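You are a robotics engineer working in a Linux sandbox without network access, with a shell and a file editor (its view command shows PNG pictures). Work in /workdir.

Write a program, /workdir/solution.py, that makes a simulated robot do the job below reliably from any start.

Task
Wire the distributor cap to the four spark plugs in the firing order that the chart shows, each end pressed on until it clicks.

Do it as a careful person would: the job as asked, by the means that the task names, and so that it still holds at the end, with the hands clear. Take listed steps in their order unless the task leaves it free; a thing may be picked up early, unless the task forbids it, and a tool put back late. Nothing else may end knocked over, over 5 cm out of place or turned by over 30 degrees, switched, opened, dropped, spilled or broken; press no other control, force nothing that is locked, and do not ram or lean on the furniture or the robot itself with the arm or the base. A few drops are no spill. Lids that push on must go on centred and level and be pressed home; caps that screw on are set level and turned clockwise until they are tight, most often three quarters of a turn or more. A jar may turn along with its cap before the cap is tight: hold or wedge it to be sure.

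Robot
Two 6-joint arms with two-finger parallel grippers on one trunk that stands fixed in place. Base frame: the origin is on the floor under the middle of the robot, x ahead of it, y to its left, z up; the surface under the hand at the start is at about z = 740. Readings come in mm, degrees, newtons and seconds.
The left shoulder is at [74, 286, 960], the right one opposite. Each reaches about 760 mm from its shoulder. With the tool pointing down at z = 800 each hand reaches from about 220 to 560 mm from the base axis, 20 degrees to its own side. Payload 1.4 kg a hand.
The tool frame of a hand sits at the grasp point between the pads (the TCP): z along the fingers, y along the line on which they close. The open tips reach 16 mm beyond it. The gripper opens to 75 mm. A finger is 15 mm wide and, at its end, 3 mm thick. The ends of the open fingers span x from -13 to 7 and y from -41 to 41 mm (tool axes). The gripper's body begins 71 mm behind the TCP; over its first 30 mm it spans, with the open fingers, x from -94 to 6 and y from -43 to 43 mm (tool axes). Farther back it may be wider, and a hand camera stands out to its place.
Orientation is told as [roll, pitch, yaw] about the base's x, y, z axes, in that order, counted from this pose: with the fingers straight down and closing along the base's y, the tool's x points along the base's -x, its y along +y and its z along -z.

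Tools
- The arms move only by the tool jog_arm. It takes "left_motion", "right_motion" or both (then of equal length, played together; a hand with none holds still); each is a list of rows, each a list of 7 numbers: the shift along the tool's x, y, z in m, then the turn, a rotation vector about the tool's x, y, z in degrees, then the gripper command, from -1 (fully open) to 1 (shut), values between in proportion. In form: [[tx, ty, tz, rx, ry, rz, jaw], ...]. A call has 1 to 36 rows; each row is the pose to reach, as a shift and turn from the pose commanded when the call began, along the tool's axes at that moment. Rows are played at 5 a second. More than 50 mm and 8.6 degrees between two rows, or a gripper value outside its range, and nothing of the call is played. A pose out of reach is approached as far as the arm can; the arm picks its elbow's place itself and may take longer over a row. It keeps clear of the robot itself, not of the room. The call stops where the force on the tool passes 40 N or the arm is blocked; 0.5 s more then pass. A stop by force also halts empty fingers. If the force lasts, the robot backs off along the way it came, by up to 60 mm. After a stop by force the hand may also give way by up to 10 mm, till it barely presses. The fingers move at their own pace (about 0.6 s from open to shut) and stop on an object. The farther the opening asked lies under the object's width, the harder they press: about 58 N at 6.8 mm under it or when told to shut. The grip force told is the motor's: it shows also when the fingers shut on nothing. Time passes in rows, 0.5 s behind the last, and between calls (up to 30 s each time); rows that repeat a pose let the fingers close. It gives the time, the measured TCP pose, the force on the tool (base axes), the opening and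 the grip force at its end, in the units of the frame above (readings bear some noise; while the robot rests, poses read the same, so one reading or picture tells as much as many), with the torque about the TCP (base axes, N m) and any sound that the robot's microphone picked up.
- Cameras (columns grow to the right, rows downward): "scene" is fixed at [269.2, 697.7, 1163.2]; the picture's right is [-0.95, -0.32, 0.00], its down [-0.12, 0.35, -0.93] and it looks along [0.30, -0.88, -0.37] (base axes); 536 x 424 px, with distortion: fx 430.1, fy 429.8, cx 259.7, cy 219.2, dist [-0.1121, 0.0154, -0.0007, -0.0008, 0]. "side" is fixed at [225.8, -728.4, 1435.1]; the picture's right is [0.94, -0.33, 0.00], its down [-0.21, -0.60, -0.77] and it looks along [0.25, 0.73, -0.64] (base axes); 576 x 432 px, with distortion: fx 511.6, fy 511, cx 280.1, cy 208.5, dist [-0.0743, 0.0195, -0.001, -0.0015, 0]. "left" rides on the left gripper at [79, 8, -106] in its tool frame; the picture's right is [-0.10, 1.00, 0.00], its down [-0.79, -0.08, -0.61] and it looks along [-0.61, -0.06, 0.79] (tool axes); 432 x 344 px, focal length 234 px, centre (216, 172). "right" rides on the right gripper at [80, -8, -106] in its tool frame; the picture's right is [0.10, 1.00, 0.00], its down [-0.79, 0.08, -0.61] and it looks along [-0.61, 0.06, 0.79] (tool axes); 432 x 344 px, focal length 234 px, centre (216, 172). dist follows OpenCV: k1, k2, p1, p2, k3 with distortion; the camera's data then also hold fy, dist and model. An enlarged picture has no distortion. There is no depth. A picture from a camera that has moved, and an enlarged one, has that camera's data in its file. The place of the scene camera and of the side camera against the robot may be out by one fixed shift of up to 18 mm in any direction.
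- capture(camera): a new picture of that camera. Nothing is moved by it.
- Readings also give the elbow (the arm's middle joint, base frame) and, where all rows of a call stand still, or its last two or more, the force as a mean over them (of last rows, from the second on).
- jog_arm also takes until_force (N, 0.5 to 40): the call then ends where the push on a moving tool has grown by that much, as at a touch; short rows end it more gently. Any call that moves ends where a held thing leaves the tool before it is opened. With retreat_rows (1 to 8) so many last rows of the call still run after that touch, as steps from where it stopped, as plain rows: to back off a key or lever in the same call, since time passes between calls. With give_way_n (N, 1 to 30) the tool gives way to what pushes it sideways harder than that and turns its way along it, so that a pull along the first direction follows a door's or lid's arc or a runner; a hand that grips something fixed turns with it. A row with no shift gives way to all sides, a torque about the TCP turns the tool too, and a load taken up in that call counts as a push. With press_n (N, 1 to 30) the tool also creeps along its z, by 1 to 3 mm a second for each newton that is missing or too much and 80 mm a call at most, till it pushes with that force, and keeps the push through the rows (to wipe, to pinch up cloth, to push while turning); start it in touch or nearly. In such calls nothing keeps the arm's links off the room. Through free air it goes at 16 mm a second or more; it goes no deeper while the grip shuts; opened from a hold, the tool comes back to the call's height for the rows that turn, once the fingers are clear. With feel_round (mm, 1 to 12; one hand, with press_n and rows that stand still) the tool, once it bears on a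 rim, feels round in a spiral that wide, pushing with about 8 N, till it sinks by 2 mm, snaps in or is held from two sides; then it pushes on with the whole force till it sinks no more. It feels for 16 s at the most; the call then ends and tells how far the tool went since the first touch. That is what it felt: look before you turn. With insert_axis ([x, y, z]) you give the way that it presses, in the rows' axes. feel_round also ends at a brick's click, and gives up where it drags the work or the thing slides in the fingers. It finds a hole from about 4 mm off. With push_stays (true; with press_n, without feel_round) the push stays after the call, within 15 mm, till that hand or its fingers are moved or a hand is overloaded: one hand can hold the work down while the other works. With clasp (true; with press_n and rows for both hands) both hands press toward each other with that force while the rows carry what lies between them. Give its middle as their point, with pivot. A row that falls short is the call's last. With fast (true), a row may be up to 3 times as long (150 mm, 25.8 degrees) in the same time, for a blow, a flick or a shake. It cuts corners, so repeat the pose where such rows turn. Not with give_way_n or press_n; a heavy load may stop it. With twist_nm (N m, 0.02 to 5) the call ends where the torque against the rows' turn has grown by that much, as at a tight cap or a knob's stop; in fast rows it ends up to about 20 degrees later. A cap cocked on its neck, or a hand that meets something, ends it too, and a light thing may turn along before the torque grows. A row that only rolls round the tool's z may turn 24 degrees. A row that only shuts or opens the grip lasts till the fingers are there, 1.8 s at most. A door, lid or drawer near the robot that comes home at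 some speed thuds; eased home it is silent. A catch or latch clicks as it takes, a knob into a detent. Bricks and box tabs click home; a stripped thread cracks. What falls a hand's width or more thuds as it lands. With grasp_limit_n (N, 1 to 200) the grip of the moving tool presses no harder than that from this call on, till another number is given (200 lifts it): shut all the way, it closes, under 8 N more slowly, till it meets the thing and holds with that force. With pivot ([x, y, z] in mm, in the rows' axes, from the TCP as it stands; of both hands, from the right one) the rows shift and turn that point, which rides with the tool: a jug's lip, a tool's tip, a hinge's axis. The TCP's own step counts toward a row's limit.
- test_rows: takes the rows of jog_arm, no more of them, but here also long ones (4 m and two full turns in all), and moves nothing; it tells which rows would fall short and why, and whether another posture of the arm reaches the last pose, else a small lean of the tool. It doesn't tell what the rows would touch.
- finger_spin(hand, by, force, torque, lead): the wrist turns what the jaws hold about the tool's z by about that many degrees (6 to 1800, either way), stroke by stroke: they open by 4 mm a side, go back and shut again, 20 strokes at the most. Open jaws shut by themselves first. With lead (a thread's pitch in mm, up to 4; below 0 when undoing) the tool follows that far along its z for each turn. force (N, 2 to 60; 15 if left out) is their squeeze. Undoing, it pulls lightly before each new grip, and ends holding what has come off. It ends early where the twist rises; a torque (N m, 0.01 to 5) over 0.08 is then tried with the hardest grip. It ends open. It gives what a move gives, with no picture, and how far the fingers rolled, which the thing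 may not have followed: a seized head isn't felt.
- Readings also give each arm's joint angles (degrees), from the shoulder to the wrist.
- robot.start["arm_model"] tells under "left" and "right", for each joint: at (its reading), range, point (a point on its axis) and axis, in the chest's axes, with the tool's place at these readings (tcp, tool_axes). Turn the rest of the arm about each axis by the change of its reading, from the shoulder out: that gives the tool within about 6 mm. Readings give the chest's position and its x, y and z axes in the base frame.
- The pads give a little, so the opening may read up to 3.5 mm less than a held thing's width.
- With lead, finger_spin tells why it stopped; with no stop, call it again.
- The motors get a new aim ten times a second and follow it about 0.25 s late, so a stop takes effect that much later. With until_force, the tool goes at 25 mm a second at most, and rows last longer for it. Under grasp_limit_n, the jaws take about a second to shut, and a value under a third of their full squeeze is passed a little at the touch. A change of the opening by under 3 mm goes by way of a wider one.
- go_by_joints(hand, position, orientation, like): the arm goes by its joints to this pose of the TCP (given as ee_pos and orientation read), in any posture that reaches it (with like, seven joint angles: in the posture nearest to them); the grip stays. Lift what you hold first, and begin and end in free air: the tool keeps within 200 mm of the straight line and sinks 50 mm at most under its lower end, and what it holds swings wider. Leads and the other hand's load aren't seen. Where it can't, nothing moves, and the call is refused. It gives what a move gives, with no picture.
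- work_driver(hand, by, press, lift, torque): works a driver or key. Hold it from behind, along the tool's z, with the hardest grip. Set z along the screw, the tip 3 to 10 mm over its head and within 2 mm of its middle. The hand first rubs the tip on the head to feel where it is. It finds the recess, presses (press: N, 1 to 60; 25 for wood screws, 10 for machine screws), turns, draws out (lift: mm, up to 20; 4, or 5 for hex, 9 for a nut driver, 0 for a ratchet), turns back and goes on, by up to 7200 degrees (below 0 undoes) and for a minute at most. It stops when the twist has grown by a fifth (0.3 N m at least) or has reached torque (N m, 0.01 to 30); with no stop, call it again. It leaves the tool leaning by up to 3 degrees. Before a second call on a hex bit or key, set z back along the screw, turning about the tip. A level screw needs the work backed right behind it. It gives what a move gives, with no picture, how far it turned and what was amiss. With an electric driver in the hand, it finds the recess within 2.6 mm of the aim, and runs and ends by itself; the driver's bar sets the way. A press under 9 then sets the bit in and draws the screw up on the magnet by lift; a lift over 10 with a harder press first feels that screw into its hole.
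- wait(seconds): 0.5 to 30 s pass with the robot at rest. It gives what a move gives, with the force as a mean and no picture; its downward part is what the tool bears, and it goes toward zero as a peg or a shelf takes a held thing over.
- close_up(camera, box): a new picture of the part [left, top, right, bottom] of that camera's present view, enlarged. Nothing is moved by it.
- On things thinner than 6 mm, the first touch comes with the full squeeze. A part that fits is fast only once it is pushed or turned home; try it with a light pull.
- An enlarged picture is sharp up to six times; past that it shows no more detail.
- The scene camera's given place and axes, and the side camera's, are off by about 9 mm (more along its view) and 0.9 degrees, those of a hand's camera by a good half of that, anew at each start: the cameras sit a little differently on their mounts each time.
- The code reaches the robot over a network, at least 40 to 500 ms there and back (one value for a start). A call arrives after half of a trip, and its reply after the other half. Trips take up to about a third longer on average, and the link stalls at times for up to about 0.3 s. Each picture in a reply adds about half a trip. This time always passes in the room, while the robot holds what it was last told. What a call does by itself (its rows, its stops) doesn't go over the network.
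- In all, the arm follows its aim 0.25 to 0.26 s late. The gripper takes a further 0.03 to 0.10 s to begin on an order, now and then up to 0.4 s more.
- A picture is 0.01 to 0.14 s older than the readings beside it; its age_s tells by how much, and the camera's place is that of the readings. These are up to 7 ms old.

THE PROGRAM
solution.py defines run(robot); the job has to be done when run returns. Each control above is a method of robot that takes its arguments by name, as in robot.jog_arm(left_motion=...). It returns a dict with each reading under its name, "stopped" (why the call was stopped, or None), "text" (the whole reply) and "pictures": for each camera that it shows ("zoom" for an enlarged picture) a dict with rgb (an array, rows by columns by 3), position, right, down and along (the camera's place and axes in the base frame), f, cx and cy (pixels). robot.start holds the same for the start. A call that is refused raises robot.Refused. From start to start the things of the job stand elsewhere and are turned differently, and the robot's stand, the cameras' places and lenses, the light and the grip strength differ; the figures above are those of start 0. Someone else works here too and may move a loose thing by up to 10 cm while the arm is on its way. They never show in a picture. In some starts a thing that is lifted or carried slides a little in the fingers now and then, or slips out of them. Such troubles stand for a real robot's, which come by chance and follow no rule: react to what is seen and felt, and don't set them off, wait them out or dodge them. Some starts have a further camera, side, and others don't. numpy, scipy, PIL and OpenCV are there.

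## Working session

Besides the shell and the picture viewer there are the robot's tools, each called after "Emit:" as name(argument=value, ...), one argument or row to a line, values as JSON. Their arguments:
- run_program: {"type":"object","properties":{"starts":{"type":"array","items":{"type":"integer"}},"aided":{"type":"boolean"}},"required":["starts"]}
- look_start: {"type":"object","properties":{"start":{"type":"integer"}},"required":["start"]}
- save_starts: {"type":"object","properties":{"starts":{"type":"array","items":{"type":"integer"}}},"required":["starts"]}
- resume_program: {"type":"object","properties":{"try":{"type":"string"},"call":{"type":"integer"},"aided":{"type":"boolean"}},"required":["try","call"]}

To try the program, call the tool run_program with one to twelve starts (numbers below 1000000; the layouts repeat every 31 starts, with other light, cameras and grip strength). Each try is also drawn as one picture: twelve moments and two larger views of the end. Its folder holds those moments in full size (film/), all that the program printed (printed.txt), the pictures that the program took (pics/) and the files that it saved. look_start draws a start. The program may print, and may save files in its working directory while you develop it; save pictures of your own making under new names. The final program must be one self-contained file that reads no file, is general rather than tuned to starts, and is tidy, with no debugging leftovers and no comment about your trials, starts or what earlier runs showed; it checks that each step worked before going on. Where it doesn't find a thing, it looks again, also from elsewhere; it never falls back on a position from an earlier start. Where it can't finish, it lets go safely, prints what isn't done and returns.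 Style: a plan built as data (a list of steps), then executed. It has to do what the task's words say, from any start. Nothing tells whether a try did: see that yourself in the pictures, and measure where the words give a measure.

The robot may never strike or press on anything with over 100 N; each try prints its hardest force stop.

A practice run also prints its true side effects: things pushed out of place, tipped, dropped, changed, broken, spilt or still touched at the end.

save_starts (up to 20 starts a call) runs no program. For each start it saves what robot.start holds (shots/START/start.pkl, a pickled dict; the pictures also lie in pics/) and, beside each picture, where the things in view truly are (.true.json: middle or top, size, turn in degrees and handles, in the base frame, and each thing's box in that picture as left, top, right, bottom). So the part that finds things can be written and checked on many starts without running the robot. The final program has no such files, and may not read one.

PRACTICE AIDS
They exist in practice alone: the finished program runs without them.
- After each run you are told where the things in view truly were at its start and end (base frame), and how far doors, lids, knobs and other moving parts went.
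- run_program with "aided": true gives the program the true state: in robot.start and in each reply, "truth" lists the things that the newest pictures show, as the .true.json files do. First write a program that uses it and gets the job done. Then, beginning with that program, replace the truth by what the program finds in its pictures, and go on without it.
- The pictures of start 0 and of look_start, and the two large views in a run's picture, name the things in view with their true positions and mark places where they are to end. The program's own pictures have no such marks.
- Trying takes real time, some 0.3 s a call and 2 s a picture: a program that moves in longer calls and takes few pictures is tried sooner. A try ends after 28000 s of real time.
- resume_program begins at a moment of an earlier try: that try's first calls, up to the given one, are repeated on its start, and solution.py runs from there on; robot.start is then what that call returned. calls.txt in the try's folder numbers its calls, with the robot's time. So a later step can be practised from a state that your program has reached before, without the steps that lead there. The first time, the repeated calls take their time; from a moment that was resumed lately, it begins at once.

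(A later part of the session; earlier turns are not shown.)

```bash
cd /workdir; cat dev/src/d_robot.py dev/src/e_plan.py
```

```text
# ---------------------------------------------------------------- the robot

JOINTS = [0, 1, 3, 4, 5, 6]
STIFFNESS = np.array([80, 80, 80, 11, 10, 10.0])    # N m per radian
OPENING = 75.0
MOST_ROWS, LONGEST_STRIDE = 36, 41


def strides_of(poses):
    """The sizes of the steps between poses, a degree counting as 5 mm."""
    return np.array([max(length(step[:3]), 5 * length(step[3:])) for step in map(step_of, inverse(poses[:-1]) @ poses[1:])])


class Chain:
    """The joints of one arm: a swivel, three parallel hinges and a wrist of two joints."""

    def __init__(self, model, chest):
        self.home = np.array(model["at"])[JOINTS]
        self.limits = np.array(model["range"])[JOINTS]
        self.points = np.array(model["point"])[JOINTS] + chest
        self.axes = unit(np.array(model["axis"])[JOINTS])
        self.tool = frame(squared_up(model["tool_axes"]), np.add(model["tcp"], chest))
        self.wrist = self.points[5] + self.axes[5] * dot(self.axes[5], self.points[4] - self.points[5])
        self.crook = angle_about(self.axes[2], *np.diff(self.points[1:4], axis=0))
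        self.limits[2, 0] = self.home[2] - self.crook + 15

    def joint(self, k, change):
        rotation = turn(self.axes[k], change)
        return frame(rotation, self.points[k] - rotation @ self.points[k])

    def forward(self, angles):
        """The tool's pose, and a point and the direction of each joint's axis."""
        pose, points, axes = np.eye(4), [], []
        for k in range(6):
            pose = pose @ self.joint(k, angles[..., k] - self.home[k])
            points.append(place(pose, self.points[k]))
            axes.append(rotate(pose, self.axes[k]))
        return pose @ self.tool, np.stack(points, -2), np.stack(axes, -2)

    def solve(self, goal):
        """The joint angles that reach `goal`, limits aside; the arm is stretched where it is too far."""
        (base, shoulder, elbow, hinge), (swivel, across, _, _, tilt, roll) = self.points[:4], self.axes
        motion = goal @ inverse(self.tool)
        first = angle_about(swivel, self.wrist - base, place(motion, self.wrist) - base)
        motion = self.joint(0, -first) @ motion
        new_roll = rotate(motion, roll)
        new_tilt = unit(np.cross(across, new_roll)) * np.sign(tilt @ np.cross(across, roll))
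        total = angle_about(across, tilt, new_tilt)
        fifth = angle_about(new_tilt, across, new_roll) - angle_about(tilt, across, roll)
        reach = place(motion, self.wrist) + turn(across, total) @ (hinge - self.wrist) - shoulder
        upper, lower = elbow - shoulder, hinge - elbow
        cosine = (dot(reach, reach) - upper @ upper - lower @ lower) / (2 * length(upper) * length(lower))
        third = np.degrees(np.arccos(np.clip(cosine, -1, 1))) - self.crook
        second = angle_about(across, upper + turn(across, third) @ lower, reach)
        sixth = angle_about(new_roll, new_tilt, rotate(motion, tilt))
        return (self.home + np.stack([first, second, third, total - second - third, fifth, sixth], -1) + 180) % 360 - 180

    def loads(self, angles):
        """The torque of the arm's weight on each joint, in N m."""
        tool, points, axes = self.forward(angles)
        elbow, hinge, wrist = (points[..., k, :] for k in (2, 3, 4))
        masses = [(elbow, 1.2, 2), ((elbow + hinge) / 2, 0.5, 3), (hinge, 0.4, 3), (wrist, 0.4, 4),
                  (place(tool, (-40, 0, -110)), 0.9, 6)]
        return sum(0.00981 * mass * dot(axes, np.cross(UP, centre[..., None, :] - points)) * (np.arange(6) < carriers)
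                   for centre, mass, carriers in masses)

    def give(self, angles, push):
        """By how much the joints must be aimed past `angles` for the tool to press down with `push`."""
        tool, points, axes = self.forward(angles)
        levers = np.cross(axes, tool[..., None, :3, 3] - points)[..., 2] / 1000
        return -np.degrees(levers * np.asarray(push)[..., None] / STIFFNESS)


class Rig:
    """Moves the arms and takes pictures, and learns from those how the arms differ from their readings.

    `state` holds the board's x, y, z and yaw, then for each arm the errors of its joints' readings,
    the joints' give under load and the step from the told to the true place of its camera.
    """

    ARM_DOUBT = [2.6] * 6 + [0.01, 0.2, 0.2, 0.5, 0.5, 0.5] + [4.5, 3, 5, 0.6, 0.6, 0.6]
    PLAY = scatter_of(1.3, 1.3, 1.3, 0.4, 0.4, 0.4)

    def __init__(self, robot):
        self.robot, self.reading = robot, robot.start
        chest, pictures = np.array(robot.start["chest position"]), robot.start["pictures"]
        self.chains = {h: Chain(robot.start["arm_model"][h], chest) for h in HANDS}
        self.mounts = {h: inverse(self.told(h)) @ View(pictures[h]).pose for h in HANDS}
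        self.balances = {h: white_balance(pictures[h]["rgb"]) for h in HANDS}
        self.openings = dict.fromkeys(HANDS, OPENING)
        self.aims = {}
        self.own = {"left": slice(4, 22), "right": slice(22, 40)}
        self.state = self.doubt = None

    def forget(self, x, y, yaw):
        """Begins anew from a rough place of the board."""
        self.state = np.r_[x, y, TABLE, yaw, np.zeros(36)]
        self.doubt = scatter_of(15, 15, 1.5, 2, *self.ARM_DOUBT * 2)
        for hand in HANDS:
            self.state[self.own[hand]][9:12] = 0.4

    def call(self, name, **arguments):
        try:
            reply = getattr(self.robot, name)(**arguments)
        except self.robot.Refused as refusal:
            raise Trouble(f"{name} was refused: {refusal}")
        if "left_ee_pos" in reply:
            self.reading = reply
        return reply

    def told(self, hand):
        roll, pitch, yaw = self.reading[hand + "_orientation"]
        return tool_pose(self.reading[hand + "_ee_pos"], pitch, yaw, roll)

    def width(self, hand):
        return self.reading[hand + "_width"]

    def board(self, state=None):
        x, y, z, yaw = (self.state if state is None else state)[:4]
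        return frame(turn(UP, yaw), (x, y, z))

    def mount(self, hand, state=None):
        return self.mounts[hand] @ nudge((self.state if state is None else state)[self.own[hand]][12:])

    def bend(self, hand, angles, state=None):
        """By how much the true joint angles exceed those read."""
        own = (self.state if state is None else state)[self.own[hand]]
        return own[:6] + own[6:12] * self.chains[hand].loads(angles)

    def angles(self, hand, state=None):
        """The true joint angles, as far as known."""
        read = self.chains[hand].solve(self.told(hand))
        return read + self.bend(hand, read, state)

    def tool(self, hand, state=None):
        return self.chains[hand].forward(self.angles(hand, state))[0]

    def room(self, hand, angles):
        """Degrees left from true joint angles to the nearest limit."""
        read, (low, high) = angles - self.state[self.own[hand]][:6], self.chains[hand].limits.T
        return np.minimum(read - low, high - read).min(-1)

    def play(self, paths, pushes=0.0, touching=False):
        """Takes the tools through true poses, one a row, pressing down with `pushes`.

        After a move that ends `touching` something, the next one starts from where this one aimed.
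        """
        starts, aims, strides = {}, {}, []
        for hand, path in paths.items():
            chain, starts[hand] = self.chains[hand], self.aims.pop(hand, self.told(hand))
            true = chain.solve(path)
            read = true - self.bend(hand, true - self.bend(hand, true))
            aims[hand] = np.vstack([chain.solve(starts[hand]), read + chain.give(true, pushes)])
            strides.append(strides_of(chain.forward(aims[hand])[0]))
        counts = np.ceil(np.max(strides, 0) / LONGEST_STRIDE + 1e-6).astype(int)
        marks = np.concatenate([k + np.arange(1, count + 1) / count for k, count in enumerate(counts)])
        for part in np.array_split(marks, (len(marks) - 1) // MOST_ROWS + 1):
            motions = {}
            for hand, aim in aims.items():
                angles = np.array([np.interp(part, np.arange(len(aim)), column) for column in aim.T]).T
                commands, jaw = self.chains[hand].forward(angles)[0], 1 - 2 * self.openings[hand] / OPENING
                steps = [step_of(step) for step in inverse(starts[hand]) @ commands]
                motions[hand + "_motion"] = [[*(step[:3] / 1000).tolist(), *step[3:].tolist(), jaw] for step in steps]
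                starts[hand] = commands[-1]
            reply = self.call("jog_arm", **motions)
            if reply["stopped"]:
                if not touching:
                    raise Trouble(reply["stopped"])
                return reply
        if touching:
            self.aims.update(starts)
        return reply

    def follow(self, ways, pace=36.0, touching=False):
        """Takes the tools along ways, at `pace` mm a row. `way(shares)` gives true poses for shares from 0 to 1."""
        shares = np.linspace(0, 1, 41)
        gone = np.r_[0, np.cumsum(np.max([strides_of(way(shares)) for way in ways.values()], 0) + 1e-6)]
        marks = np.interp(np.linspace(0, gone[-1], int(gone[-1] / pace) + 2)[1:], gone, shares)
        self.play({hand: way(np.r_[marks, 1]) for hand, way in ways.items()}, touching=touching)

    def move(self, goals, pace=30.0, within=None, touching=False):
        """Moves the tools straight to true poses; with `within`, corrects until they are that near."""
        def straight(start, goal):
            step = step_of(inverse(start) @ goal)
            return lambda shares: start @ frame(turn(step[3:], shares), shares[:, None] * step[:3])

        for _ in range(3):
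            self.follow({hand: straight(self.tool(hand), goal) for hand, goal in goals.items()}, pace, touching)
            if within is None or all(length((self.tool(h) - goal)[:3, 3]) < within for h, goal in goals.items()):
                break

    def set_jaws(self, openings):
        self.openings.update(openings)
        self.play({hand: np.array([self.tool(hand)] * 2) for hand in openings})

    def view(self, hand, picture):
        return View(picture, self.tool(hand) @ self.mount(hand), self.balances[hand])

    def look(self, hand):
        return self.view(hand, self.call("capture", camera=hand)["pictures"][hand])

    def zoom(self, hand, point, times):
        """An enlarged view round a point."""
        whole = self.view(hand, self.robot.start["pictures"][hand])
        half = whole.size / (2 * times)
        centre = np.clip(whole.project(point), half, whole.size - half)
        box = np.r_[centre - half, centre + half].round().astype(int).tolist()
        return self.view(hand, self.call("close_up", camera=hand, box=box)["pictures"]["zoom"])

    def sight(self, hand, views, shape, pose_at, play, enough):
        """Finds a known shape in a hand's views and learns from it; returns its pose as that hand sees it."""
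        def seen_at(state):
            return inverse(self.tool(hand, state) @ self.mount(hand, state)) @ pose_at(state)

        expected = seen_at(self.state)
        slopes = np.zeros((6, len(self.state)))
        for k in np.r_[:4, self.own[hand]]:
            slopes[:, k] = step_of(seen_at(self.state + 0.01 * np.eye(len(self.state))[k]) @ inverse(expected)) / 0.01
        scatter = slopes @ self.doubt @ slopes.T + play
        moved = stepping(views[0].pose @ expected, views[0].pose)
        blur = np.clip(np.sqrt(np.diag(scatter)[3:].max()) * 5, 5, 20)
        step = search(shape, moved, views[:1], scatter, np.r_[np.geomspace(blur, 2, int(4 + blur / 3)), 2])
        step, left, support = fit(shape, moved, views[:1], scatter, (4, 3, 2), step)
        if len(views) > 1:
            step, left, support = fit(shape, moved, views, scatter, (6, 4, 3, 2, 2), step)
        if support < enough or step @ np.linalg.solve(scatter, step) > 40:
            return None
        gain = self.doubt @ slopes.T @ np.linalg.inv(scatter)
        self.state = self.state + gain @ step
        self.doubt = self.doubt - gain @ (scatter - left) @ gain.T
        for view in views:
            view.pose = self.tool(hand) @ self.mount(hand)
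        return views[0].pose @ nudge(step) @ expected

    def sight_fingers(self, hand, view):
        play = scatter_of(0.3, 0.3, 0.3, 0.1, 0.1, 0.1)
        return self.sight(hand, [view], Fingers(), lambda state: self.tool(hand, state), play, 0.6)

    def sight_board(self, hand, views, wired=(), enough=0.25):
        return self.sight(hand, views, board_shape(wired), self.board, self.PLAY, enough)
# ---------------------------------------------------------------- finding room to move

# In the tool's frame: the held end, the way to the lead's other leg, and the hanging end once it has been seen.
Hold = namedtuple("Hold", "kind end beside other", defaults=[None])
# For tilts of a held end: how far ahead and how far down the other end hangs, and its own tilt.
HANG = np.array([[0, 2, 25, 3], [18, 30, 35, 14], [38, 54, 65, 21], [64, 65, 115, 28], [91, 70, 167, 36]])
LONGEST_SPAN = 220
TRUNK = ((-400, -450, 0), (140, 450, 1020))


def grip(slant, height=MIDDLE[2]):
    """The tool's pose in an end's frame: the fingers come along its x, `slant` degrees off its length."""
    c, s = np.cos(np.radians(slant)), np.sin(np.radians(slant))
    return frame(np.array([[-c, 0, s], [0, 1, 0], [-s, 0, -c]]), (0, 0, height))


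def back(distance):
    return shift((0, 0, -distance))


def centred(end):
    """An end's pose in the tool's frame once the fingers have shut on it."""
    return end_pose(place(end, MIDDLE) * [1, 0, 1], unit(end[:3, 2] * [1, 0, 1]), UP)


def hanging_end(tool, hold):
    """The middle and the axis of the free end of a lead that hangs from a tool."""
    if hold.other is not None:
        return place(tool @ hold.other, MIDDLE), rotate(tool @ hold.other, UP)
    held = tool @ hold.end
    tilt, ahead, beside = angle_between(held[..., :3, 2], UP), unit(held[..., :3, 2] * [1, 1, 0]), rotate(tool, hold.beside)
    far, low, lean = (np.interp(tilt, HANG[:, 0], column)[..., None] for column in HANG.T[1:])
    middle = place(held, MIDDLE) + 41 * beside + far * ahead - low * UP
    return middle, unit(UP + np.tan(np.radians(lean)) * ahead + 0.1 * beside)


def grip_in_air(middle, axis, bearing):
    return end_pose(middle, axis, turn(UP, bearing) @ X_AXIS) @ grip(64, 21)


def minimise(cost, mean, spread, rounds=9, count=160):
    """Random search that narrows down on the lowest cost; `cost` takes many trials at once."""
    chance, best = np.random.default_rng(0), np.array(mean, float)
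    for _ in range(rounds):
        trials = np.vstack([best, mean + spread * chance.standard_normal((count, len(best)))])
        costs = cost(trials)
        elite = trials[np.argsort(costs)[:count // 8]]
        best, mean, spread = elite[0], elite.mean(0), 0.3 * np.asarray(spread) + 0.7 * elite.std(0)
    return best, costs.min()


def distance_to(boxes, points):
    """Distance from points to the nearest of some boxes; below zero inside one."""
    boxes, points = np.array(boxes, float), points[..., None, :]
    out = np.maximum(boxes[:, 0] - points, points - boxes[:, 1])
    return (length(np.maximum(out, 0)) + np.minimum(out.max(-1), 0)).min(-1)


class Mover:
    """Knows what the hands hold and what stands on the board, and finds ways and places that keep clear."""

    def __init__(self, rig):
        self.rig, self.holds, self.wired = rig, {}, []

    def solids(self):
        arches = [np.array([TOWERS[cylinder], PLUGS[cylinder]]) for cylinder in self.wired]
        return SOLIDS + [((*a.min(0) - 10, 0), (*a.max(0) + 10, ARCH_HEIGHT)) for a in arches]

    def balls(self, hand, angles, opening=None):
        """The tool's pose, and centres and radii of balls that fill the hand, its load and (last) the forearm."""
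        tool, joints, _ = self.rig.chains[hand].forward(angles)
        half = 9 if hand in self.holds else (opening or self.rig.openings[hand]) / 2
        own = np.array([(x, side * (half + y), z, r) for side in (1, -1) for x, y, z, r in (
            (-3, 2, 8, 8), (-6, 2, -12, 12), (-13, 2, -34, 17), (-14, 2, -58, 20), (-46, 2, -58, 18))]
            + [(x, y, -88, 23) for x in (-72, -16) for y in (-22, 22)]
            + [(-44, 0, -125, 38), (-44, 0, -166, 42), (79, 8 * SIDE[hand], -106, 18), (40, 0, -112, 14)])
        parts = [(place(tool, ball[:3]), ball[3]) for ball in own]
        if hand in self.holds:
            parts += [(place(tool @ self.holds[hand].end, (0, 0, z)), 10) for z in (6, 50)]
            if OTHER[hand] not in self.holds:
                parts.append((hanging_end(tool, self.holds[hand])[0], 28))
        parts += [(joints[..., 3, :] + share * (joints[..., 2, :] - joints[..., 3, :]), 45) for share in (0, 0.33, 0.66, 1)]
        return tool, np.stack([centre for centre, _ in parts], -2), np.array([radius for _, radius in parts])

    def margins(self, postures, meeting=False):
        """How well postures of the two arms keep clear, in several respects; from 1 on, all is well."""
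        found, bodies = [], []
        for hand, angles in postures.items():
            tool, centres, radii = self.balls(hand, angles)
            on_board = place(inverse(self.rig.board()), centres)
            found += [self.rig.room(hand, angles) / 10, (distance_to(self.solids(), on_board) - radii).min(-1) / 25,
                      (distance_to([TRUNK], centres) - radii)[..., :-4].min(-1) / 15]
            keep = np.arange(len(radii)) != (len(radii) - 5 if meeting and hand in self.holds else -1)
            bodies.append((tool[..., :3, 3], centres[..., keep, :], radii[keep]))
        if len(bodies) == 2:
            (at, centres, radii), (other_at, other_centres, other_radii) = bodies
            gaps = length(centres[..., None, :] - other_centres[..., None, :, :]) - radii[:, None] - other_radii
            found.append(gaps.min((-1, -2)) / 25)
            if len(self.holds) == 2:
                found.append(1 + (LONGEST_SPAN - length(at - other_at)) / 20)
        return np.stack(np.broadcast_arrays(*found), -1)

    def posture(self, hand, tool):
        """The joint angles for a tool pose, and by how many mm they fall short of it."""
        chain = self.rig.chains[hand]
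        angles = chain.solve(tool)
        return angles, length((chain.forward(angles)[0] - tool)[..., :3, 3])

    def leeway(self, hand, tool):
        """Degrees to the nearest joint limit at a tool pose; below zero where it is out of reach."""
        angles, short = self.posture(hand, tool)
        return self.rig.room(hand, angles) - short

    def travel(self, goals, pace=36.0):
        """Takes tools to poses by their joints, swerving as far as is needed to keep clear."""
        starts = {hand: self.rig.angles(hand) for hand in HANDS}
        ends = {**starts, **{hand: self.posture(hand, goal)[0] for hand, goal in goals.items()}}
        wanted = np.minimum(np.minimum(self.margins(starts), self.margins(ends)), 1)

        def postures(swerves, shares):
            shares, by = shares[:, None], dict(zip(goals, np.split(swerves, len(goals), -1)))
            return {hand: starts[hand] + shares * (ends[hand] - starts[hand]) + 4 * shares * (1 - shares) * by[hand][..., None, :]
                    if hand in goals else starts[hand] for hand in HANDS}

        def cost(swerves):
            lack = np.maximum(wanted - self.margins(postures(swerves, np.linspace(0, 1, 12)[1:-1])), 0)
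            return (lack ** 2).sum((-1, -2)) + (swerves ** 2).sum(-1) / 60 ** 2

        swerve = np.zeros(6 * len(goals))
        if cost(swerve) > 0.05:
            swerve, _ = minimise(cost, swerve, 15, count=100)

        def way(hand):
            return lambda shares: self.rig.chains[hand].forward(postures(swerve, shares)[hand])[0]

        self.rig.follow({hand: way(hand) for hand in goals}, pace)

    def meeting(self, holder, near=None):
        """Where to hold a lead so that the other hand can take its hanging end, and that hand's bearing.

        A meeting is the held end's x, y and z over the board, its tilt, the holder's bearing and the taker's.
        """
        taker, hold = OTHER[holder], self.holds[holder]
        usual = np.array([-195, 270, 280, 38, -65, 35] if holder == "left" else [-195, 60, 280, 38, 65, -75], float)

        def poses(meetings):
            axes = turn(UP, meetings[..., 4]) @ turn(Y_AXIS, meetings[..., 3])
            tool = frame(axes, place(self.rig.board(), meetings[..., :3])) @ shift(-MIDDLE) @ inverse(hold.end)
            return tool, grip_in_air(*hanging_end(tool, hold), meetings[..., 5])

        def cost(meetings):
            tool, taking = poses(meetings)
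            held, held_short = self.posture(holder, tool)
            taken, taken_short = self.posture(taker, np.array([taking, taking @ back(50), taking @ back(110)]))
            lack = np.maximum(1.2 - self.margins({holder: held, taker: taken}, meeting=True), 0)
            habit = ((meetings - usual) / (150, 600, 250, 40, 400, 400)) ** 2
            stay = 0 if near is None else (((meetings - near) / (100, 100, 100, 10, 60, 100)) ** 2).sum(-1)
            return (lack ** 2).sum((0, -1)) + held_short + taken_short.sum(0) + habit.sum(-1) + stay

        spread = np.array([40, 70, 35, 10, 25, 25.0])
        best, _ = minimise(cost, usual, spread, 12) if near is None else minimise(cost, near, spread / 3)
        return (best, *poses(best))
```

```bash
cd /workdir; cat dev/src/f_job.py
```

```text
# ---------------------------------------------------------------- the job

# Which hand sets each end of a cylinder's lead, and from which bearing its fingers come.
STANCES = {1: {"black": ("right", 68), "orange": ("left", -25)},
           3: {"black": ("left", -68), "orange": ("right", 20)},
           4: {"black": ("left", -85), "orange": ("right", 20)},
           2: {"black": ("right", 85), "orange": ("left", -25)}}
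# Where a left hand looks at the board from: a place in the board's frame, pitch and yaw.
OUTLOOKS = [((-210, 130, 230), -10, -15), ((-170, 110, 190), -5, -45), ((-170, 70, 200), -45, -35)]
# Where a left hand looks for leads from, round by round: x, y from the cap, z and pitch.
SURVEYS = [[(260, 240, 980, 5), (400, 240, 980, 5)], [(250, 170, 1030, 10), (480, 260, 980, -10), (320, 320, 980, 5)]]
CARRY_HEIGHT = 280
HELD_WIDTHS = (12, 19.5)


class Job:
    """The steps of the job. Each checks its result and raises Trouble if it is amiss; each can be repeated."""

    def __init__(self, robot):
        self.rig = Rig(robot)
        self.mover = Mover(self.rig)
        self.holds, self.wired = self.mover.holds, self.mover.wired
        self.boards = {}            # the board's pose as each hand saw it last
        self.bearings = {}
        self.entered, self.seated = set(), set()
        self.failures = []          # where ends lay that could not be picked up

    def rest(self, hands=HANDS):
        self.mover.travel({hand: tool_pose((290, 300 * SIDE[hand], 1010)) for hand in hands})

    def find_the_board(self, cylinder=None):
        """Finds the board roughly by the fixed cameras, then exactly by each hand, which also calibrates it."""
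        rig, pictures = self.rig, self.rig.robot.start["pictures"]
        fixed = [rig.call("capture", camera=name)["pictures"][name] for name in pictures if name not in HANDS]
        (x, y, yaw), _ = find_board([View(picture, balance=white_balance(picture["rgb"])) for picture in fixed])
        rig.forget(x, y, yaw)
        for hand in HANDS:
            rig.sight_fingers(hand, rig.look(hand))
        self.rest()
        for hand in HANDS[::-1]:
            seen = 0
            for at, pitch, yaw in OUTLOOKS:
                outlook = rig.board() @ tool_pose(np.multiply(at, (1, SIDE[hand], 1)), pitch, SIDE[hand] * yaw)
                if self.mover.leeway(hand, outlook) > 1:
                    self.mover.travel({hand: outlook})
                    seen += rig.sight_board(hand, [rig.look(hand)]) is not None
            self.rest([hand])
            if not seen:
                raise Trouble(f"the {hand} hand did not see the board")

    # ---- picking a lead up

    def survey(self, places):
        """The ends that lie about, as (kind, pose, how plainly it is seen)."""
        found = []
        for x, y, z, pitch in places:
            goals = {hand: tool_pose((x, self.rig.board()[1, 3] + SIDE[hand] * y, z), pitch) for hand in HANDS}
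            goals = {hand: goal for hand, goal in goals.items() if self.mover.leeway(hand, goal) > 0}
            if goals:
                self.mover.travel(goals)
            for hand in goals:
                view = self.rig.look(hand)
                found += [(kind, *end) for kind in KINDS for end in self.lying_ends(view, kind)]
        return found

    def lying_ends(self, view, kind):
        posts = [place(self.rig.board(), post_top(cylinder, kind) + 10 * UP) for cylinder in self.wired]
        fits = [locate(ENDS[kind], [view], end, doubt_of(end, view, 3, 6, 6)) for end in spot_lying(view, kind)]
        return [(end, support) for end, _, support in fits if support > 0.55 and all(
            angle_between(place(end, MIDDLE) - view.pose[:3, 3], post - view.pose[:3, 3]) > 6 for post in posts)]

    def grip_on_table(self, hand, end):
        """The best way for a hand to grip a lying end, as its cost and the tool's pose in the end's frame."""
        end = end_pose(place(end, MIDDLE), end[:3, 2])
        slants = np.array([62, 70, 78, 90, 105, 118])
        grips = np.array([grip(slant) @ frame(turn(UP, spin)) for spin in (0, 180) for slant in slants])
        costs = np.r_[slants - 62, slants + 20] / 10.0
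        for rise in (0, 60):
            tools = shift(rise * UP) @ end @ grips
            _, centres, radii = self.mover.balls(hand, self.mover.posture(hand, tools)[0], 45)
            gaps = distance_to(self.mover.solids()[2:], place(inverse(self.rig.board()), centres)) - radii
            costs += np.maximum(3 - self.mover.leeway(hand, tools), 0) * 3 + np.maximum(-gaps.min(-1), 0) / 2
        return costs.min(), grips[costs.argmin()]

    def choose_end(self, cylinder):
        """The hand and the end to lift: plainly seen, easy to grip, and of a lead that lies near this plug."""
        plug = place(self.rig.board(), post_top(cylinder, "orange"))
        options = []
        for places in SURVEYS:
            for kind, end, support in self.survey(places):
                hand = STANCES[cylinder][kind][0]
                tried = sum(length(place(end, MIDDLE) - at) < 25 for at in self.failures)
                cost = self.grip_on_table(hand, end)[0] + length((place(end, (0, 0, 130)) - plug)[:2]) / 50
                options.append((cost + 20 * max(0.7 - support, 0) + 4 * tried, hand, kind, end))
            if any(option[0] < 15 for option in options):
                break
        if not any(option[0] < 40 for option in options):
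            raise Trouble("no loose lead was found within reach")
        return min(options, key=lambda option: option[0])[1:]

    def pick_up(self, cylinder):
        if self.holds:
            return
        rig = self.rig
        hand, kind, end = self.choose_end(cylinder)
        self.failures.append(place(end, MIDDLE))
        rig.openings[hand] = OPENING
        above = shift(110 * UP) @ end_pose(place(end, MIDDLE), end[:3, 2]) @ self.grip_on_table(hand, end)[1]
        self.mover.travel({hand: above, OTHER[hand]: tool_pose((290, -300 * SIDE[hand], 1010))})
        view = rig.look(hand)
        ends = [seen for seen, _ in self.lying_ends(view, kind) if length((seen - end)[:3, 3]) < 40]
        if not ends:
            raise Trouble(f"the {kind} end is no longer where it was seen")
        end = min(ends, key=lambda seen: length((seen - end)[:3, 3]))
        left, right = room_beside(view, end_pose(place(end, MIDDLE), end[:3, 2]))
        rig.openings[hand] = left + right
        hold = shift((-5.5, (left - right) / 2, 0)) @ self.grip_on_table(hand, end)[1]
        rig.move({hand: shift(35 * UP) @ end_pose(place(end, MIDDLE), end[:3, 2]) @ hold}, within=3)
        end = self.look_closely(hand, kind, end)
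        tool = end_pose(place(end, MIDDLE), end[:3, 2]) @ hold
        rig.move({hand: shift(10 * UP) @ tool}, within=1.5)
        rig.move({hand: tool}, pace=8, touching=True)
        self.shut_on(hand, kind, end, np.cross(end[:3, 2], UP) * (1 if kind == "black" else -1))
        self.failures.pop()
        self.lift(hand)

    def look_closely(self, hand, kind, end):
        views = [self.rig.look(hand), self.rig.zoom(hand, place(end, MIDDLE), 2.5)]
        end, _, support = locate(ENDS[kind], views, end, doubt_of(end, views[0], 4, 8, 3))
        if support < 0.4:
            raise Trouble(f"the {kind} end is not seen well from close by")
        return end

    def shut_on(self, hand, kind, end, beside):
        to_tool = inverse(self.rig.tool(hand))
        self.rig.set_jaws({hand: 0})
        self.holds[hand] = Hold(kind, centred(to_tool @ end), rotate(to_tool, beside))
        self.check_holds()

    def check_holds(self):
        for hand, hold in self.holds.items():
            if not HELD_WIDTHS[0] < self.rig.width(hand) < HELD_WIDTHS[1]:
                raise Trouble(f"the {hand} hand does not hold the {hold.kind} end")

    def lift(self, hand):
        """Lifts a lying end and tips it up, so that the lead leaves the table without being dragged."""
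        rig, held = self.rig, self.holds[hand].end
        end = rig.tool(hand) @ held
        ahead = unit(end[:3, 2] * [1, 1, 0])
        rig.move({hand: shift(70 * UP + 15 * ahead) @ rig.tool(hand)}, pace=20)
        tools = np.array([frame(turn(np.cross(ahead, UP), tip) @ end[:3, :3], end[:3, 3] + 230 * UP + far * ahead) @ inverse(held)
                          for tip in (45, 30, 15, 0) for far in (70, 35, 0)])
        rig.move({hand: tools[np.minimum(self.mover.leeway(hand, tools), 5).argmax()]}, pace=25)
        self.check_holds()

    def share(self, cylinder):
        """The free hand takes the hanging end; a hand whose grip is unfit for the board takes its end anew."""
        for _ in range(3):
            if len(self.holds) == 1:
                self.take_hanging_end(*self.holds)
            awkward = [hand for hand, hold in self.holds.items() if not handy(hold)]
            if not awkward:
                return
            self.open_and_leave(awkward[:1])
        raise Trouble("the lead was not gripped well")

    def take_hanging_end(self, holder):
        rig, taker = self.rig, OTHER[holder]
        kind = next(kind for kind in KINDS if kind != self.holds[holder].kind)
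        self.holds[holder] = self.holds[holder]._replace(other=None)
        rig.openings[taker] = 55
        meeting, holding, taking = self.mover.meeting(holder)
        for _ in range(3):
            self.mover.travel({holder: holding, taker: taking @ back(110)}, pace=30)
            self.check_holds()
            end = self.find_hanging_end(holder, kind)
            self.holds[holder] = self.holds[holder]._replace(other=inverse(rig.tool(holder)) @ end)
            before = meeting
            meeting, holding, taking = self.mover.meeting(holder, before)
            if length(meeting[:5] - before[:5]) < 15:
                break
        for distance in (80, 40):
            rig.move({taker: grip_in_air(place(end, MIDDLE), end[:3, 2], meeting[5]) @ back(distance)}, pace=20)
            end = self.look_closely(taker, kind, end)
        rig.move({taker: grip_in_air(place(end, MIDDLE), end[:3, 2], meeting[5])}, pace=15, within=2)
        across = np.cross(end[:3, 2], (rig.tool(holder) - end)[:3, 3])
        self.shut_on(taker, kind, end, unit(np.cross(across, end[:3, 2])))

    def find_hanging_end(self, holder, kind):
        """The pose of the hanging end, from both hands' cameras or, failing that, from the free hand's alone."""
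        tool = self.rig.tool(holder)
        expected, axis = hanging_end(tool, self.holds[holder])
        sightings = []
        for hand in (OTHER[holder], holder):
            view = self.rig.look(hand)
            fits = [locate(ENDS[kind], [view], end, doubt_of(end, view, 4, 30, 10)) for end in spot_hanging(view, kind, expected)]
            sightings.append([(view.pose[:3, 3], end, support) for end, _, support in fits
                              if support > 0.4 and length(place(end, MIDDLE) - expected) < 130])
        pairs = [(one[2] + other[2], *triangulate(*one[:2], *other[:2])) for one in sightings[0] for other in sightings[1]]
        pairs = [(support - miss / 30, end) for support, end, miss in pairs if miss < 30]
        if pairs:
            return max(pairs, key=lambda pair: pair[0])[1]
        if not sightings[0]:
            raise Trouble(f"the hanging {kind} end was not seen")
        eye, end, _ = max(sightings[0], key=lambda sighting: sighting[2])
        normal = unit(np.cross(place(end, MIDDLE) - eye, end[:3, 2]))
        return end_pose(place(end, MIDDLE), unit(axis - normal * dot(normal, axis)))

    def open_and_leave(self, hands):
        rig = self.rig
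        for hand in hands:
            self.holds.pop(hand, None)
        rig.set_jaws(dict.fromkeys(hands, 34))
        rig.move({hand: rig.tool(hand) @ back(50) for hand in hands}, pace=18)

    # ---- setting its ends

    def over_post(self, cylinder, kind, gap, aside=(0, 0)):
        """The tool's pose that holds an end upright, `gap` mm over its post and `aside` from it in the end's axes."""
        hand = STANCES[cylinder][kind][0]
        post = self.boards.get(hand, self.rig.board()) @ frame(turn(UP, self.bearings[kind]), post_top(cylinder, kind))
        return post @ shift((*aside, gap)) @ inverse(self.holds[hand].end)

    def tip(self, cylinder, kind):
        """Where a held end's tip is, from the top of its post and in the axes of `over_post`."""
        hand = STANCES[cylinder][kind][0]
        held = self.holds[hand].end
        return (inverse(self.over_post(cylinder, kind, 0) @ held) @ self.rig.tool(hand) @ held)[:3, 3]

    def carry(self, cylinder):
        if self.entered:
            return
        self.boards.clear()
        hands = {kind: hand for kind, (hand, _) in STANCES[cylinder].items()}
        for kind, (hand, usual) in STANCES[cylinder].items():
            self.bearings[kind] = bearings = usual + np.arange(-40, 41, 4)
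            leeway = np.min([self.mover.leeway(hand, self.over_post(cylinder, kind, gap)) for gap in (-20, 40, 150)], 0)
            self.bearings[kind] = bearings[np.argmax(np.minimum(leeway, 10) - np.abs(bearings - usual) / 8)]
        self.mover.travel({hands[kind]: self.over_post(cylinder, kind, CARRY_HEIGHT - POST_TOP[kind]) for kind in KINDS}, pace=28)
        self.rig.move({hands[kind]: self.over_post(cylinder, kind, 35) for kind in KINDS}, pace=25)
        self.check_holds()

    def line_up(self, cylinder, kind):
        """Measures the board and the held end in the same pictures."""
        rig, hand = self.rig, STANCES[cylinder][kind][0]
        hold = self.holds[hand]
        views = [rig.look(hand), rig.zoom(hand, place(rig.tool(hand) @ hold.end, (0, 0, 12)), 2.2)]
        board = rig.sight_board(hand, views, self.wired)
        if board is None:
            raise Trouble("the board was not recognised from close by")
        self.boards[hand] = board
        end = rig.tool(hand) @ hold.end
        end, _, support = locate(HELD_ENDS[kind], views[1:], end, scatter_of(4, 0.8, 3, 1, 4, 0.01))
        if support < 0.3:
            raise Trouble(f"the {kind} end is not seen in the {hand} hand")
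        self.holds[hand] = hold._replace(end=inverse(rig.tool(hand)) @ end)

    def enter(self, cylinder, kind):
        """Lowers an end until it has sunk onto its post; where it rests on the rim, tries a little aside."""
        rig, hand = self.rig, STANCES[cylinder][kind][0]
        if kind in self.entered:
            return
        rig.move({hand: self.over_post(cylinder, kind, 14)}, pace=15)
        self.line_up(cylinder, kind)
        for aside in ((0, 0), (0, 0), (2.5, 0), (-2.5, 0), (5, 0), (-5, 0)):
            rig.move({hand: self.over_post(cylinder, kind, 5, aside)}, pace=6)
            self.line_up(cylinder, kind)
            gaps, pushes = np.array([(3, 0), (2, 0), (1, 0), (0, 0.5), (-2, 1), (-4, 2), (-5, 3), (-6, 4), (-6, 4), (-6, 4)]).T
            rig.play({hand: np.array([self.over_post(cylinder, kind, gap, aside) for gap in gaps])}, pushes, touching=True)
            self.check_holds()
            if self.tip(cylinder, kind)[2] < -2.8:
                self.entered.add(kind)
                return
        raise Trouble(f"the {kind} end did not find its post")

    def press(self, cylinder, kind):
        rig, hand = self.rig, STANCES[cylinder][kind][0]
        if kind in self.seated:
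            return
        aside = self.tip(cylinder, kind)[:2]
        for force in (19, 24, 29):
            pushes = np.array([0.5, 1, 1, 1, 0, 0]) * force
            goal = self.over_post(cylinder, kind, -SEATED_DEPTH[kind], aside)
            reply = rig.play({hand: np.array([goal] * len(pushes))}, pushes, touching=True)
            if "snap" in reply.get("heard", ""):
                self.seated.add(kind)
                return
        self.entered.discard(kind)
        raise Trouble(f"the {kind} end did not click")

    def let_go(self, cylinder):
        self.open_and_leave(HANDS)
        self.wired.append(cylinder)
        self.entered.clear()
        self.seated.clear()
        self.rise(HANDS)

    def rise(self, hands):
        rig = self.rig
        rig.move({hand: shift(np.maximum(TABLE + CARRY_HEIGHT - rig.tool(hand)[2, 3], 0) * UP - 25 * unit(
            rig.tool(hand)[:3, 2] * [1, 1, 0])) @ rig.tool(hand) for hand in hands}, pace=25)

    def finish(self, cylinder=None):
        self.rest()

    def recover(self):
        """After trouble: opens hands that have lost their end and brings all up into free air."""
        rig = self.rig
        lost = [hand for hand in HANDS if rig.openings[hand] == 0 and not HELD_WIDTHS[0] < rig.width(hand) < HELD_WIDTHS[1]]
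        for hand in lost:
            self.holds.pop(hand, None)
        if lost:
            rig.set_jaws(dict.fromkeys(lost, 40))
        if self.seated:
            return
        self.entered.clear()
        rig.move({hand: shift(np.maximum(TABLE + 230 - rig.tool(hand)[2, 3], 0) * UP) @ rig.tool(hand) for hand in HANDS}, pace=20)


def handy(hold):
    """Whether an end is held so that it can be set upright on its post."""
    slant, height = angle_between(hold.end[:3, 2], -UP), inverse(hold.end)[2, 3]
    return hold.end[0, 2] < 0 and 50 < slant < (76 if hold.kind == "orange" else 82) and 14 < height < 36


def make_plan():
    """The job as a list of steps: (action, cylinder, further arguments)."""
    plan = [("find_the_board", None)]
    for cylinder in FIRING_ORDER:
        plan += [("pick_up", cylinder), ("share", cylinder), ("carry", cylinder)]
        plan += [(action, cylinder, kind) for action in ("enter", "press") for kind in KINDS]
        plan += [("let_go", cylinder)]
    return plan + [("finish", None)]


def run(robot):
    job, plan = Job(robot), make_plan()
    at, troubles = 0, 0
    while at < len(plan):
        action, *arguments = plan[at]
        try:
            getattr(job, action)(*arguments)
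            at += 1
        except Trouble as trouble:
            print(f"{action} {arguments}: {trouble}")
            troubles += 1
            if troubles > 4:
                return
            job.recover()
            while at and plan[at - 1][1] == plan[at][1]:
                at -= 1
```

```bash
cd /workdir; cat dev/harness.py dev/dbg.py dev/st.py dev/dm.py dev/ed.py dev/build.py; cat solution.py; nproc; free -g; df -h /workdir | tail -1
```

```text
import sys;sys.path.insert(0,'/workdir/dev')
from dbg import *
import traceback,os,shutil
SRC=open('/workdir/dev/sol.py').read()
G={'rob':None,'rig':None,'quiet':False,'n':0}
def n(): return len(G['rob'].log)-1
def live(): return len(G['rob'].log)>=len(G['rob'].old)-G.get('back',0)
def say(*a): note(f'[{n()}]',*a)
def pic(tag,im):
    if live(): G['n']+=1;cv2.imwrite(f'd{n():03d}_{G["n"]:03d}_{tag}.jpg',im[:,:,::-1],[1,88])
def wrap(obj,name):
    def deco(f):
        old=getattr(obj,name)
        setattr(obj,name,lambda *a,**k:f(old,*a,**k))
    return deco
last={};CASES=[]
@wrap(Rig,'view')
def _(old,rig,hand,picture):
    v=old(rig,hand,picture);v.call=n();v.hand=hand;return v
@wrap(sol,'fit')
def _(old,*a,**k):
    r=old(*a,**k);last['fit']=r;return r
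@wrap(sol,'minimise')
def _(old,cost,mean,*a,**k):
    t=time.process_time();r=old(cost,mean,*a,**k);say('  minimise',r[0].round(),'cost',round(float(cost(np.array(mean,float)[None])[0]),2),'->',round(float(r[1]),2),f'{time.process_time()-t:.1f}s');return r
def truth(kind=None):
    for _,_,r in G['rob'].log[::-1]:
        if 'truth' in r: return r['truth']
    return []
@wrap(sol,'locate')
def _(old,shape,views,guess,scatter,*a,**k):
    res=old(shape,views,guess,scatter,*a,**k);E,su=res.end,res.support
    who=sys._getframe(2).f_code.co_name
    if who=='<listcomp>':who=sys._getframe(3).f_code.co_name
    if who!='lying_ends':
        rig=G['rig'];kind=next(k for k in KINDS if shape in(ENDS[k],HELD_ENDS[k]))
        CASES.append(dict(who=who,kind=kind,views=[(v.call,v.hand,v.pose.copy(),rig.balances[v.hand]) for v in views],guess=guess,found=E,support=su,tool=rig.tool(views[0].hand),board=rig.board()))
        say('  locate',who,round(su,2),'step',last['fit'][0],'at',place(E,MIDDLE),'axis',E[:3,2].round(2).tolist())
        if live():pic(who,draw(views[-1],shape,E,1))
    return res
@wrap(Rig,'sight')
def _(old,rig,hand,views,shape,*a,**k):
    r=old(rig,hand,views,shape,*a,**k);say('  sight',hand,type(shape).__name__,r is not None,round(last['fit'][2],2),last['fit'][0])
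    if live() and isinstance(shape,Shape):pic('board',draw(views[-1],shape,r if r is not None else rig.board(),1))
    return r
@wrap(Rig,'call')
def _(old,rig,name,**k):
    G['rig']=rig;r=old(rig,name,**k)
    if r.get('stopped') or r.get('heard'):say('  !!',r.get('stopped'),'| heard',r.get('heard'),'| w',r.get('left_width'),r.get('right_width'))
    return r
def true_off(cyl,kind):
    rig=G['rig'];p=place(rig.board(),post_top(cyl,kind))
    T=[t for t in truth() if t['name'].startswith(kind)]
    if not T:return None
    t=min(T,key=lambda t:length(np.array(t['centre'])-p-10*UP));return t['centre'],t['tilt']
@wrap(Job,'line_up')
def _(old,job,cyl,kind,*a,**k):
    r=old(job,cyl,kind,*a,**k);h=STANCES[cyl][kind][0];H=job.holds[h].end
    say('  held',place(H,MIDDLE),'slant',round(angle_between(H[:3,2],-UP)),'tip',job.tip(cyl,kind),'true',true_off(cyl,kind));return r
@wrap(Job,'tip')
def _(old,job,cyl,kind):
    r=old(job,cyl,kind)
    if sys._getframe(2).f_code.co_name!='_':say('  tip',r)
    return r
@wrap(Job,'choose_end')
def _(old,job,cyl):
    r=old(job,cyl);say('  chose',r[0],r[1],place(inverse(job.rig.board())@r[2],MIDDLE),'heading',round(heading(r[2][:3,2])),'cost',round(job.grip_on_table(r[0],r[2])[0],1));return r
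@wrap(Job,'lying_ends')
def _(old,job,view,kind):
    r=old(job,view,kind);say('  ends',kind,[(place(inverse(job.rig.board())@e,MIDDLE).round().tolist(),round(float(s),2)) for e,s in r]);return r
@wrap(sol,'room_beside')
def _(old,view,end):
    r=old(view,end);say('  room',np.array(r));return r
@wrap(sol,'triangulate')
def _(old,*a):
    r=old(*a);say('  tri',place(r[0],MIDDLE),r[0][:3,2].round(2).tolist(),'tilt',round(angle_between(r[0][:3,2],UP)),'miss',round(r[1],1));return r
@wrap(Job,'find_hanging_end')
def _(old,job,holder,kind):
    m,a=hanging_end(job.rig.tool(holder),job.holds[holder]);say('  expect',m,a.round(2).tolist(),'true',[(t['name'][0],t['centre'],t['tilt']) for t in truth() if 'end' in t['name'] and t['centre'][2]>900])
    return old(job,holder,kind)
@wrap(Job,'press')
def _(old,job,cyl,kind):
    was=kind in job.seated;r=old(job,cyl,kind)
    if G.get('seat') and not was and G['rob']._r is not None and live():
        rig=job.rig;h=STANCES[cyl][kind][0];keep=(rig.state.copy(),rig.doubt.copy(),dict(job.boards),dict(job.holds));rob=rig.robot;rig.robot=G['rob']
        try: say('  SEATED',kind,job.tip(cyl,kind));job.line_up(cyl,kind)
        except Trouble as e: say(e)
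        rig.state,rig.doubt=keep[:2];job.boards.update(keep[2]);job.holds.update(keep[3])
    return r
@wrap(Job,'shut_on')
def _(old,job,hand,kind,end,*a):
    say('  shut',hand,kind,'middle in tool',place(inverse(job.rig.tool(hand))@end,MIDDLE))
    try: return old(job,hand,kind,end,*a)
    finally: say('  width',job.rig.width(hand),'slant',round(angle_between(job.holds[hand].end[:3,2],-UP)))
def step_wrap(name):
    @wrap(Job,name)
    def _(old,job,*a):
        say('==',name,a,'t',job.rig.reading['time'])
        try: r=old(job,*a)
        except Trouble as e:
            say('TROUBLE',name,a,e)
            raise
        if name=='find_the_board':say('  board',job.rig.state[:4])
        if name in G.get('snap',()) and live() and G['rob']._r is not None:
            P=G['rob']._r.start['pictures'];c='side' if 'side' in P else 'scene'
            pic('after_'+name,G['rob']._r.capture(camera=c)['pictures'][c]['rgb'])
        return r
for s in {p[0] for p in make_plan()}|{'recover'}:step_wrap(s)
def main(robot,run=None,upto=0,snap=(),seat=False):
    G['seat']=seat
    rob=G['rob']=Tap(robot,run,upto);G['snap']=snap
    open('sol_used.txt','w').write(SRC)
    try: sol.run(rob)
    except StopIteration: pass
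    except Exception: note(traceback.format_exc());print(traceback.format_exc()[-900:])
    finally:
        say('END t',G['rig'].reading['time']);rob.dump();pickle.dump(CASES,open('cases.pkl','wb'))
import sys,pickle,time,copy;sys.path.insert(0,'/workdir/dev')
from sol import *
import sol
from mont import mont,save
np.set_printoptions(suppress=True,precision=1,linewidth=200)
def pack(r):
    r=dict(r)
    if r.get('pictures'): r['pictures']={k:{**p,'rgb':cv2.imencode('.png',p['rgb'])[1]} for k,p in r['pictures'].items()}
    return r
def unpack(r):
    r=dict(r)
    if r.get('pictures'): r['pictures']={k:{**p,'rgb':p['rgb'] if p['rgb'].ndim==3 else cv2.imdecode(p['rgb'],1)} for k,p in r['pictures'].items()}
    return r
def load(run): return [(n,k,unpack(r)) for n,k,r in pickle.load(open(f'/workdir/runs/{run}/log.pkl','rb'))]
_f=None
def note(*a):
    global _f
    if _f is None:_f=open('notes.txt','w')
    print(*a,file=_f,flush=True)
def image(view,sc=2): return cv2.resize(np.clip(view.rgb,0,255).astype(np.uint8),None,fx=sc,fy=sc,interpolation=cv2.INTER_CUBIC)
def overlay(im,view,shape,pose,sc=2,reach=3):
    p,n,k=shape.outline(view,pose)
    if len(p):
        w=place(pose,p);o,wt=match_edges(view,w,n,k,reach)
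        for u,a,b in zip(view.project(w),o,wt):
            cv2.circle(im,tuple(int(round(x*4)) for x in (u+.5)*sc-.5),4,(0,255,0) if b>.5 and abs(a)<1.2 else (255,0,255),-1,shift=2)
    return im
def draw(view,shape,pose,sc=2): return overlay(image(view,sc),view,shape,pose,sc)
def truth_end(t):
    a=np.radians(t['yaw']+90);return end_pose(np.array(t['centre'],float),np.array([np.cos(a),np.sin(a),0]))
class Tap:
    """records every call; answers the first n calls from an earlier log"""
    def __init__(s,robot,run=None,n=0):
        s.old=load(run)[:n+1] if run else [('start',{},robot.start)]
        s._r=robot;s.start=s.old[0][2];s.Refused=getattr(robot,'Refused',KeyError);s.log=[s.old[0]]
    def __getattr__(s,name):
        def g(**kw):
            k=len(s.log)
            if k<len(s.old):
                assert s.old[k][0]==name,(k,name,s.old[k][0])
                r=s.old[k][2]
            else:
                if s._r is None: raise StopIteration
                r=getattr(s._r,name)(**kw)
            s.log.append((name,kw,r));return r
        return g
    def dump(s): pickle.dump([(n,k,pack(r)) for n,k,r in s.log],open('log.pkl','wb'))
def cases(run):
    L=load(run)
    for c in pickle.load(open(f'/workdir/runs/{run}/cases.pkl','rb')):
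        c['calls']=[v[0] for v in c['views']];c['hand']=c['views'][0][1];c['truth']=L[c['calls'][0]][2].get('truth',[]);c['run']=run
        c['views']=[View(list(L[k][2]['pictures'].values())[0],p,b) for k,h,p,b in c['views']]
        yield c
import sys,re,glob
# st.py RUNGLOB step-regex line-regex [only-trouble]
for f in sorted(glob.glob(f'/workdir/runs/{sys.argv[1]}/notes.txt')):
    blocks=re.split(r'\n(?=\[\d+\] ==)',open(f).read());out=[]
    for b in blocks:
        L=b.split('\n')
        if not re.search(sys.argv[2],L[0]) or len(L)<2:continue
        if len(sys.argv)>4 and ('TROUBLE' in b)!=(sys.argv[4]=='1'):continue
        out+=[re.sub(r' +',' ',l).replace('[ ','[').replace('. ',' ').replace('.]',']').replace('.0,',',').replace('.0]',']')[:170] for l in L if l==L[0] or re.search(sys.argv[3],l)]
    if out:print('#####',f.split('/')[-2]);print('\n'.join(out))
import sys,glob,os,re;sys.path.insert(0,'/workdir/dev')
from mont import *
# dm.py RUN cols scale regex [a-b]
run=sorted(glob.glob(f'/workdir/runs/{sys.argv[1]}'))[-1];cols=int(sys.argv[2]);sc=float(sys.argv[3])
fs=[f for f in sorted(glob.glob(run+'/d*.jpg')) if re.search(sys.argv[4],os.path.basename(f))]
if len(sys.argv)>5:
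    sel=set()
    for a in sys.argv[5:]:
        x,_,y=a.partition('-');sel|=set(range(int(x),int(y or x)+1))
    fs=[f for f in fs if int(os.path.basename(f)[1:4]) in sel]
ims=[cv2.imread(f)[:,:,::-1] for f in fs]
ims=[cv2.resize(i,(int(432*sc),int(i.shape[0]*432*sc/i.shape[1])),interpolation=cv2.INTER_AREA if 432*sc<=i.shape[1] else cv2.INTER_CUBIC) for i in ims]
save('/workdir/view/a.png',mont(ims,cols,[os.path.basename(f)[1:4]+os.path.basename(f)[8:-4][:9] for f in fs]))
A,B,C,D,P,F=['/workdir/dev/src/'+n+'.py' for n in('a_head','b_vision','c_models','d_robot','e_plan','f_job')]
H='/workdir/dev/harness.py'
def sub(f,a,b):
    s=open(f).read();assert s.count(a)>=1,(f,a);open(f,'w').write(s.replace(a,b))
def cut(f,a,b,new):
    s=open(f).read();i=s.index(a);j=s.index(b,i+1) if b else len(s);open(f,'w').write(s[:i]+new+s[j:])
import glob
s='\n\n'.join(open(f).read().rstrip('\n')+'\n' for f in sorted(glob.glob('/workdir/dev/src/*.py')))
open('/workdir/dev/sol.py','w').write(s)
import sys; sys.path.insert(0,'/workdir/dev')
import harness
def run(robot): harness.main(robot,snap=('let_go',),seat=True)
2
               total        used        free      shared  buff/cache   available
Mem:               3           0           3           0           0           3
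Swap:              0           0           0
/dev/vda        252G  2.9G   79G   4% /
```

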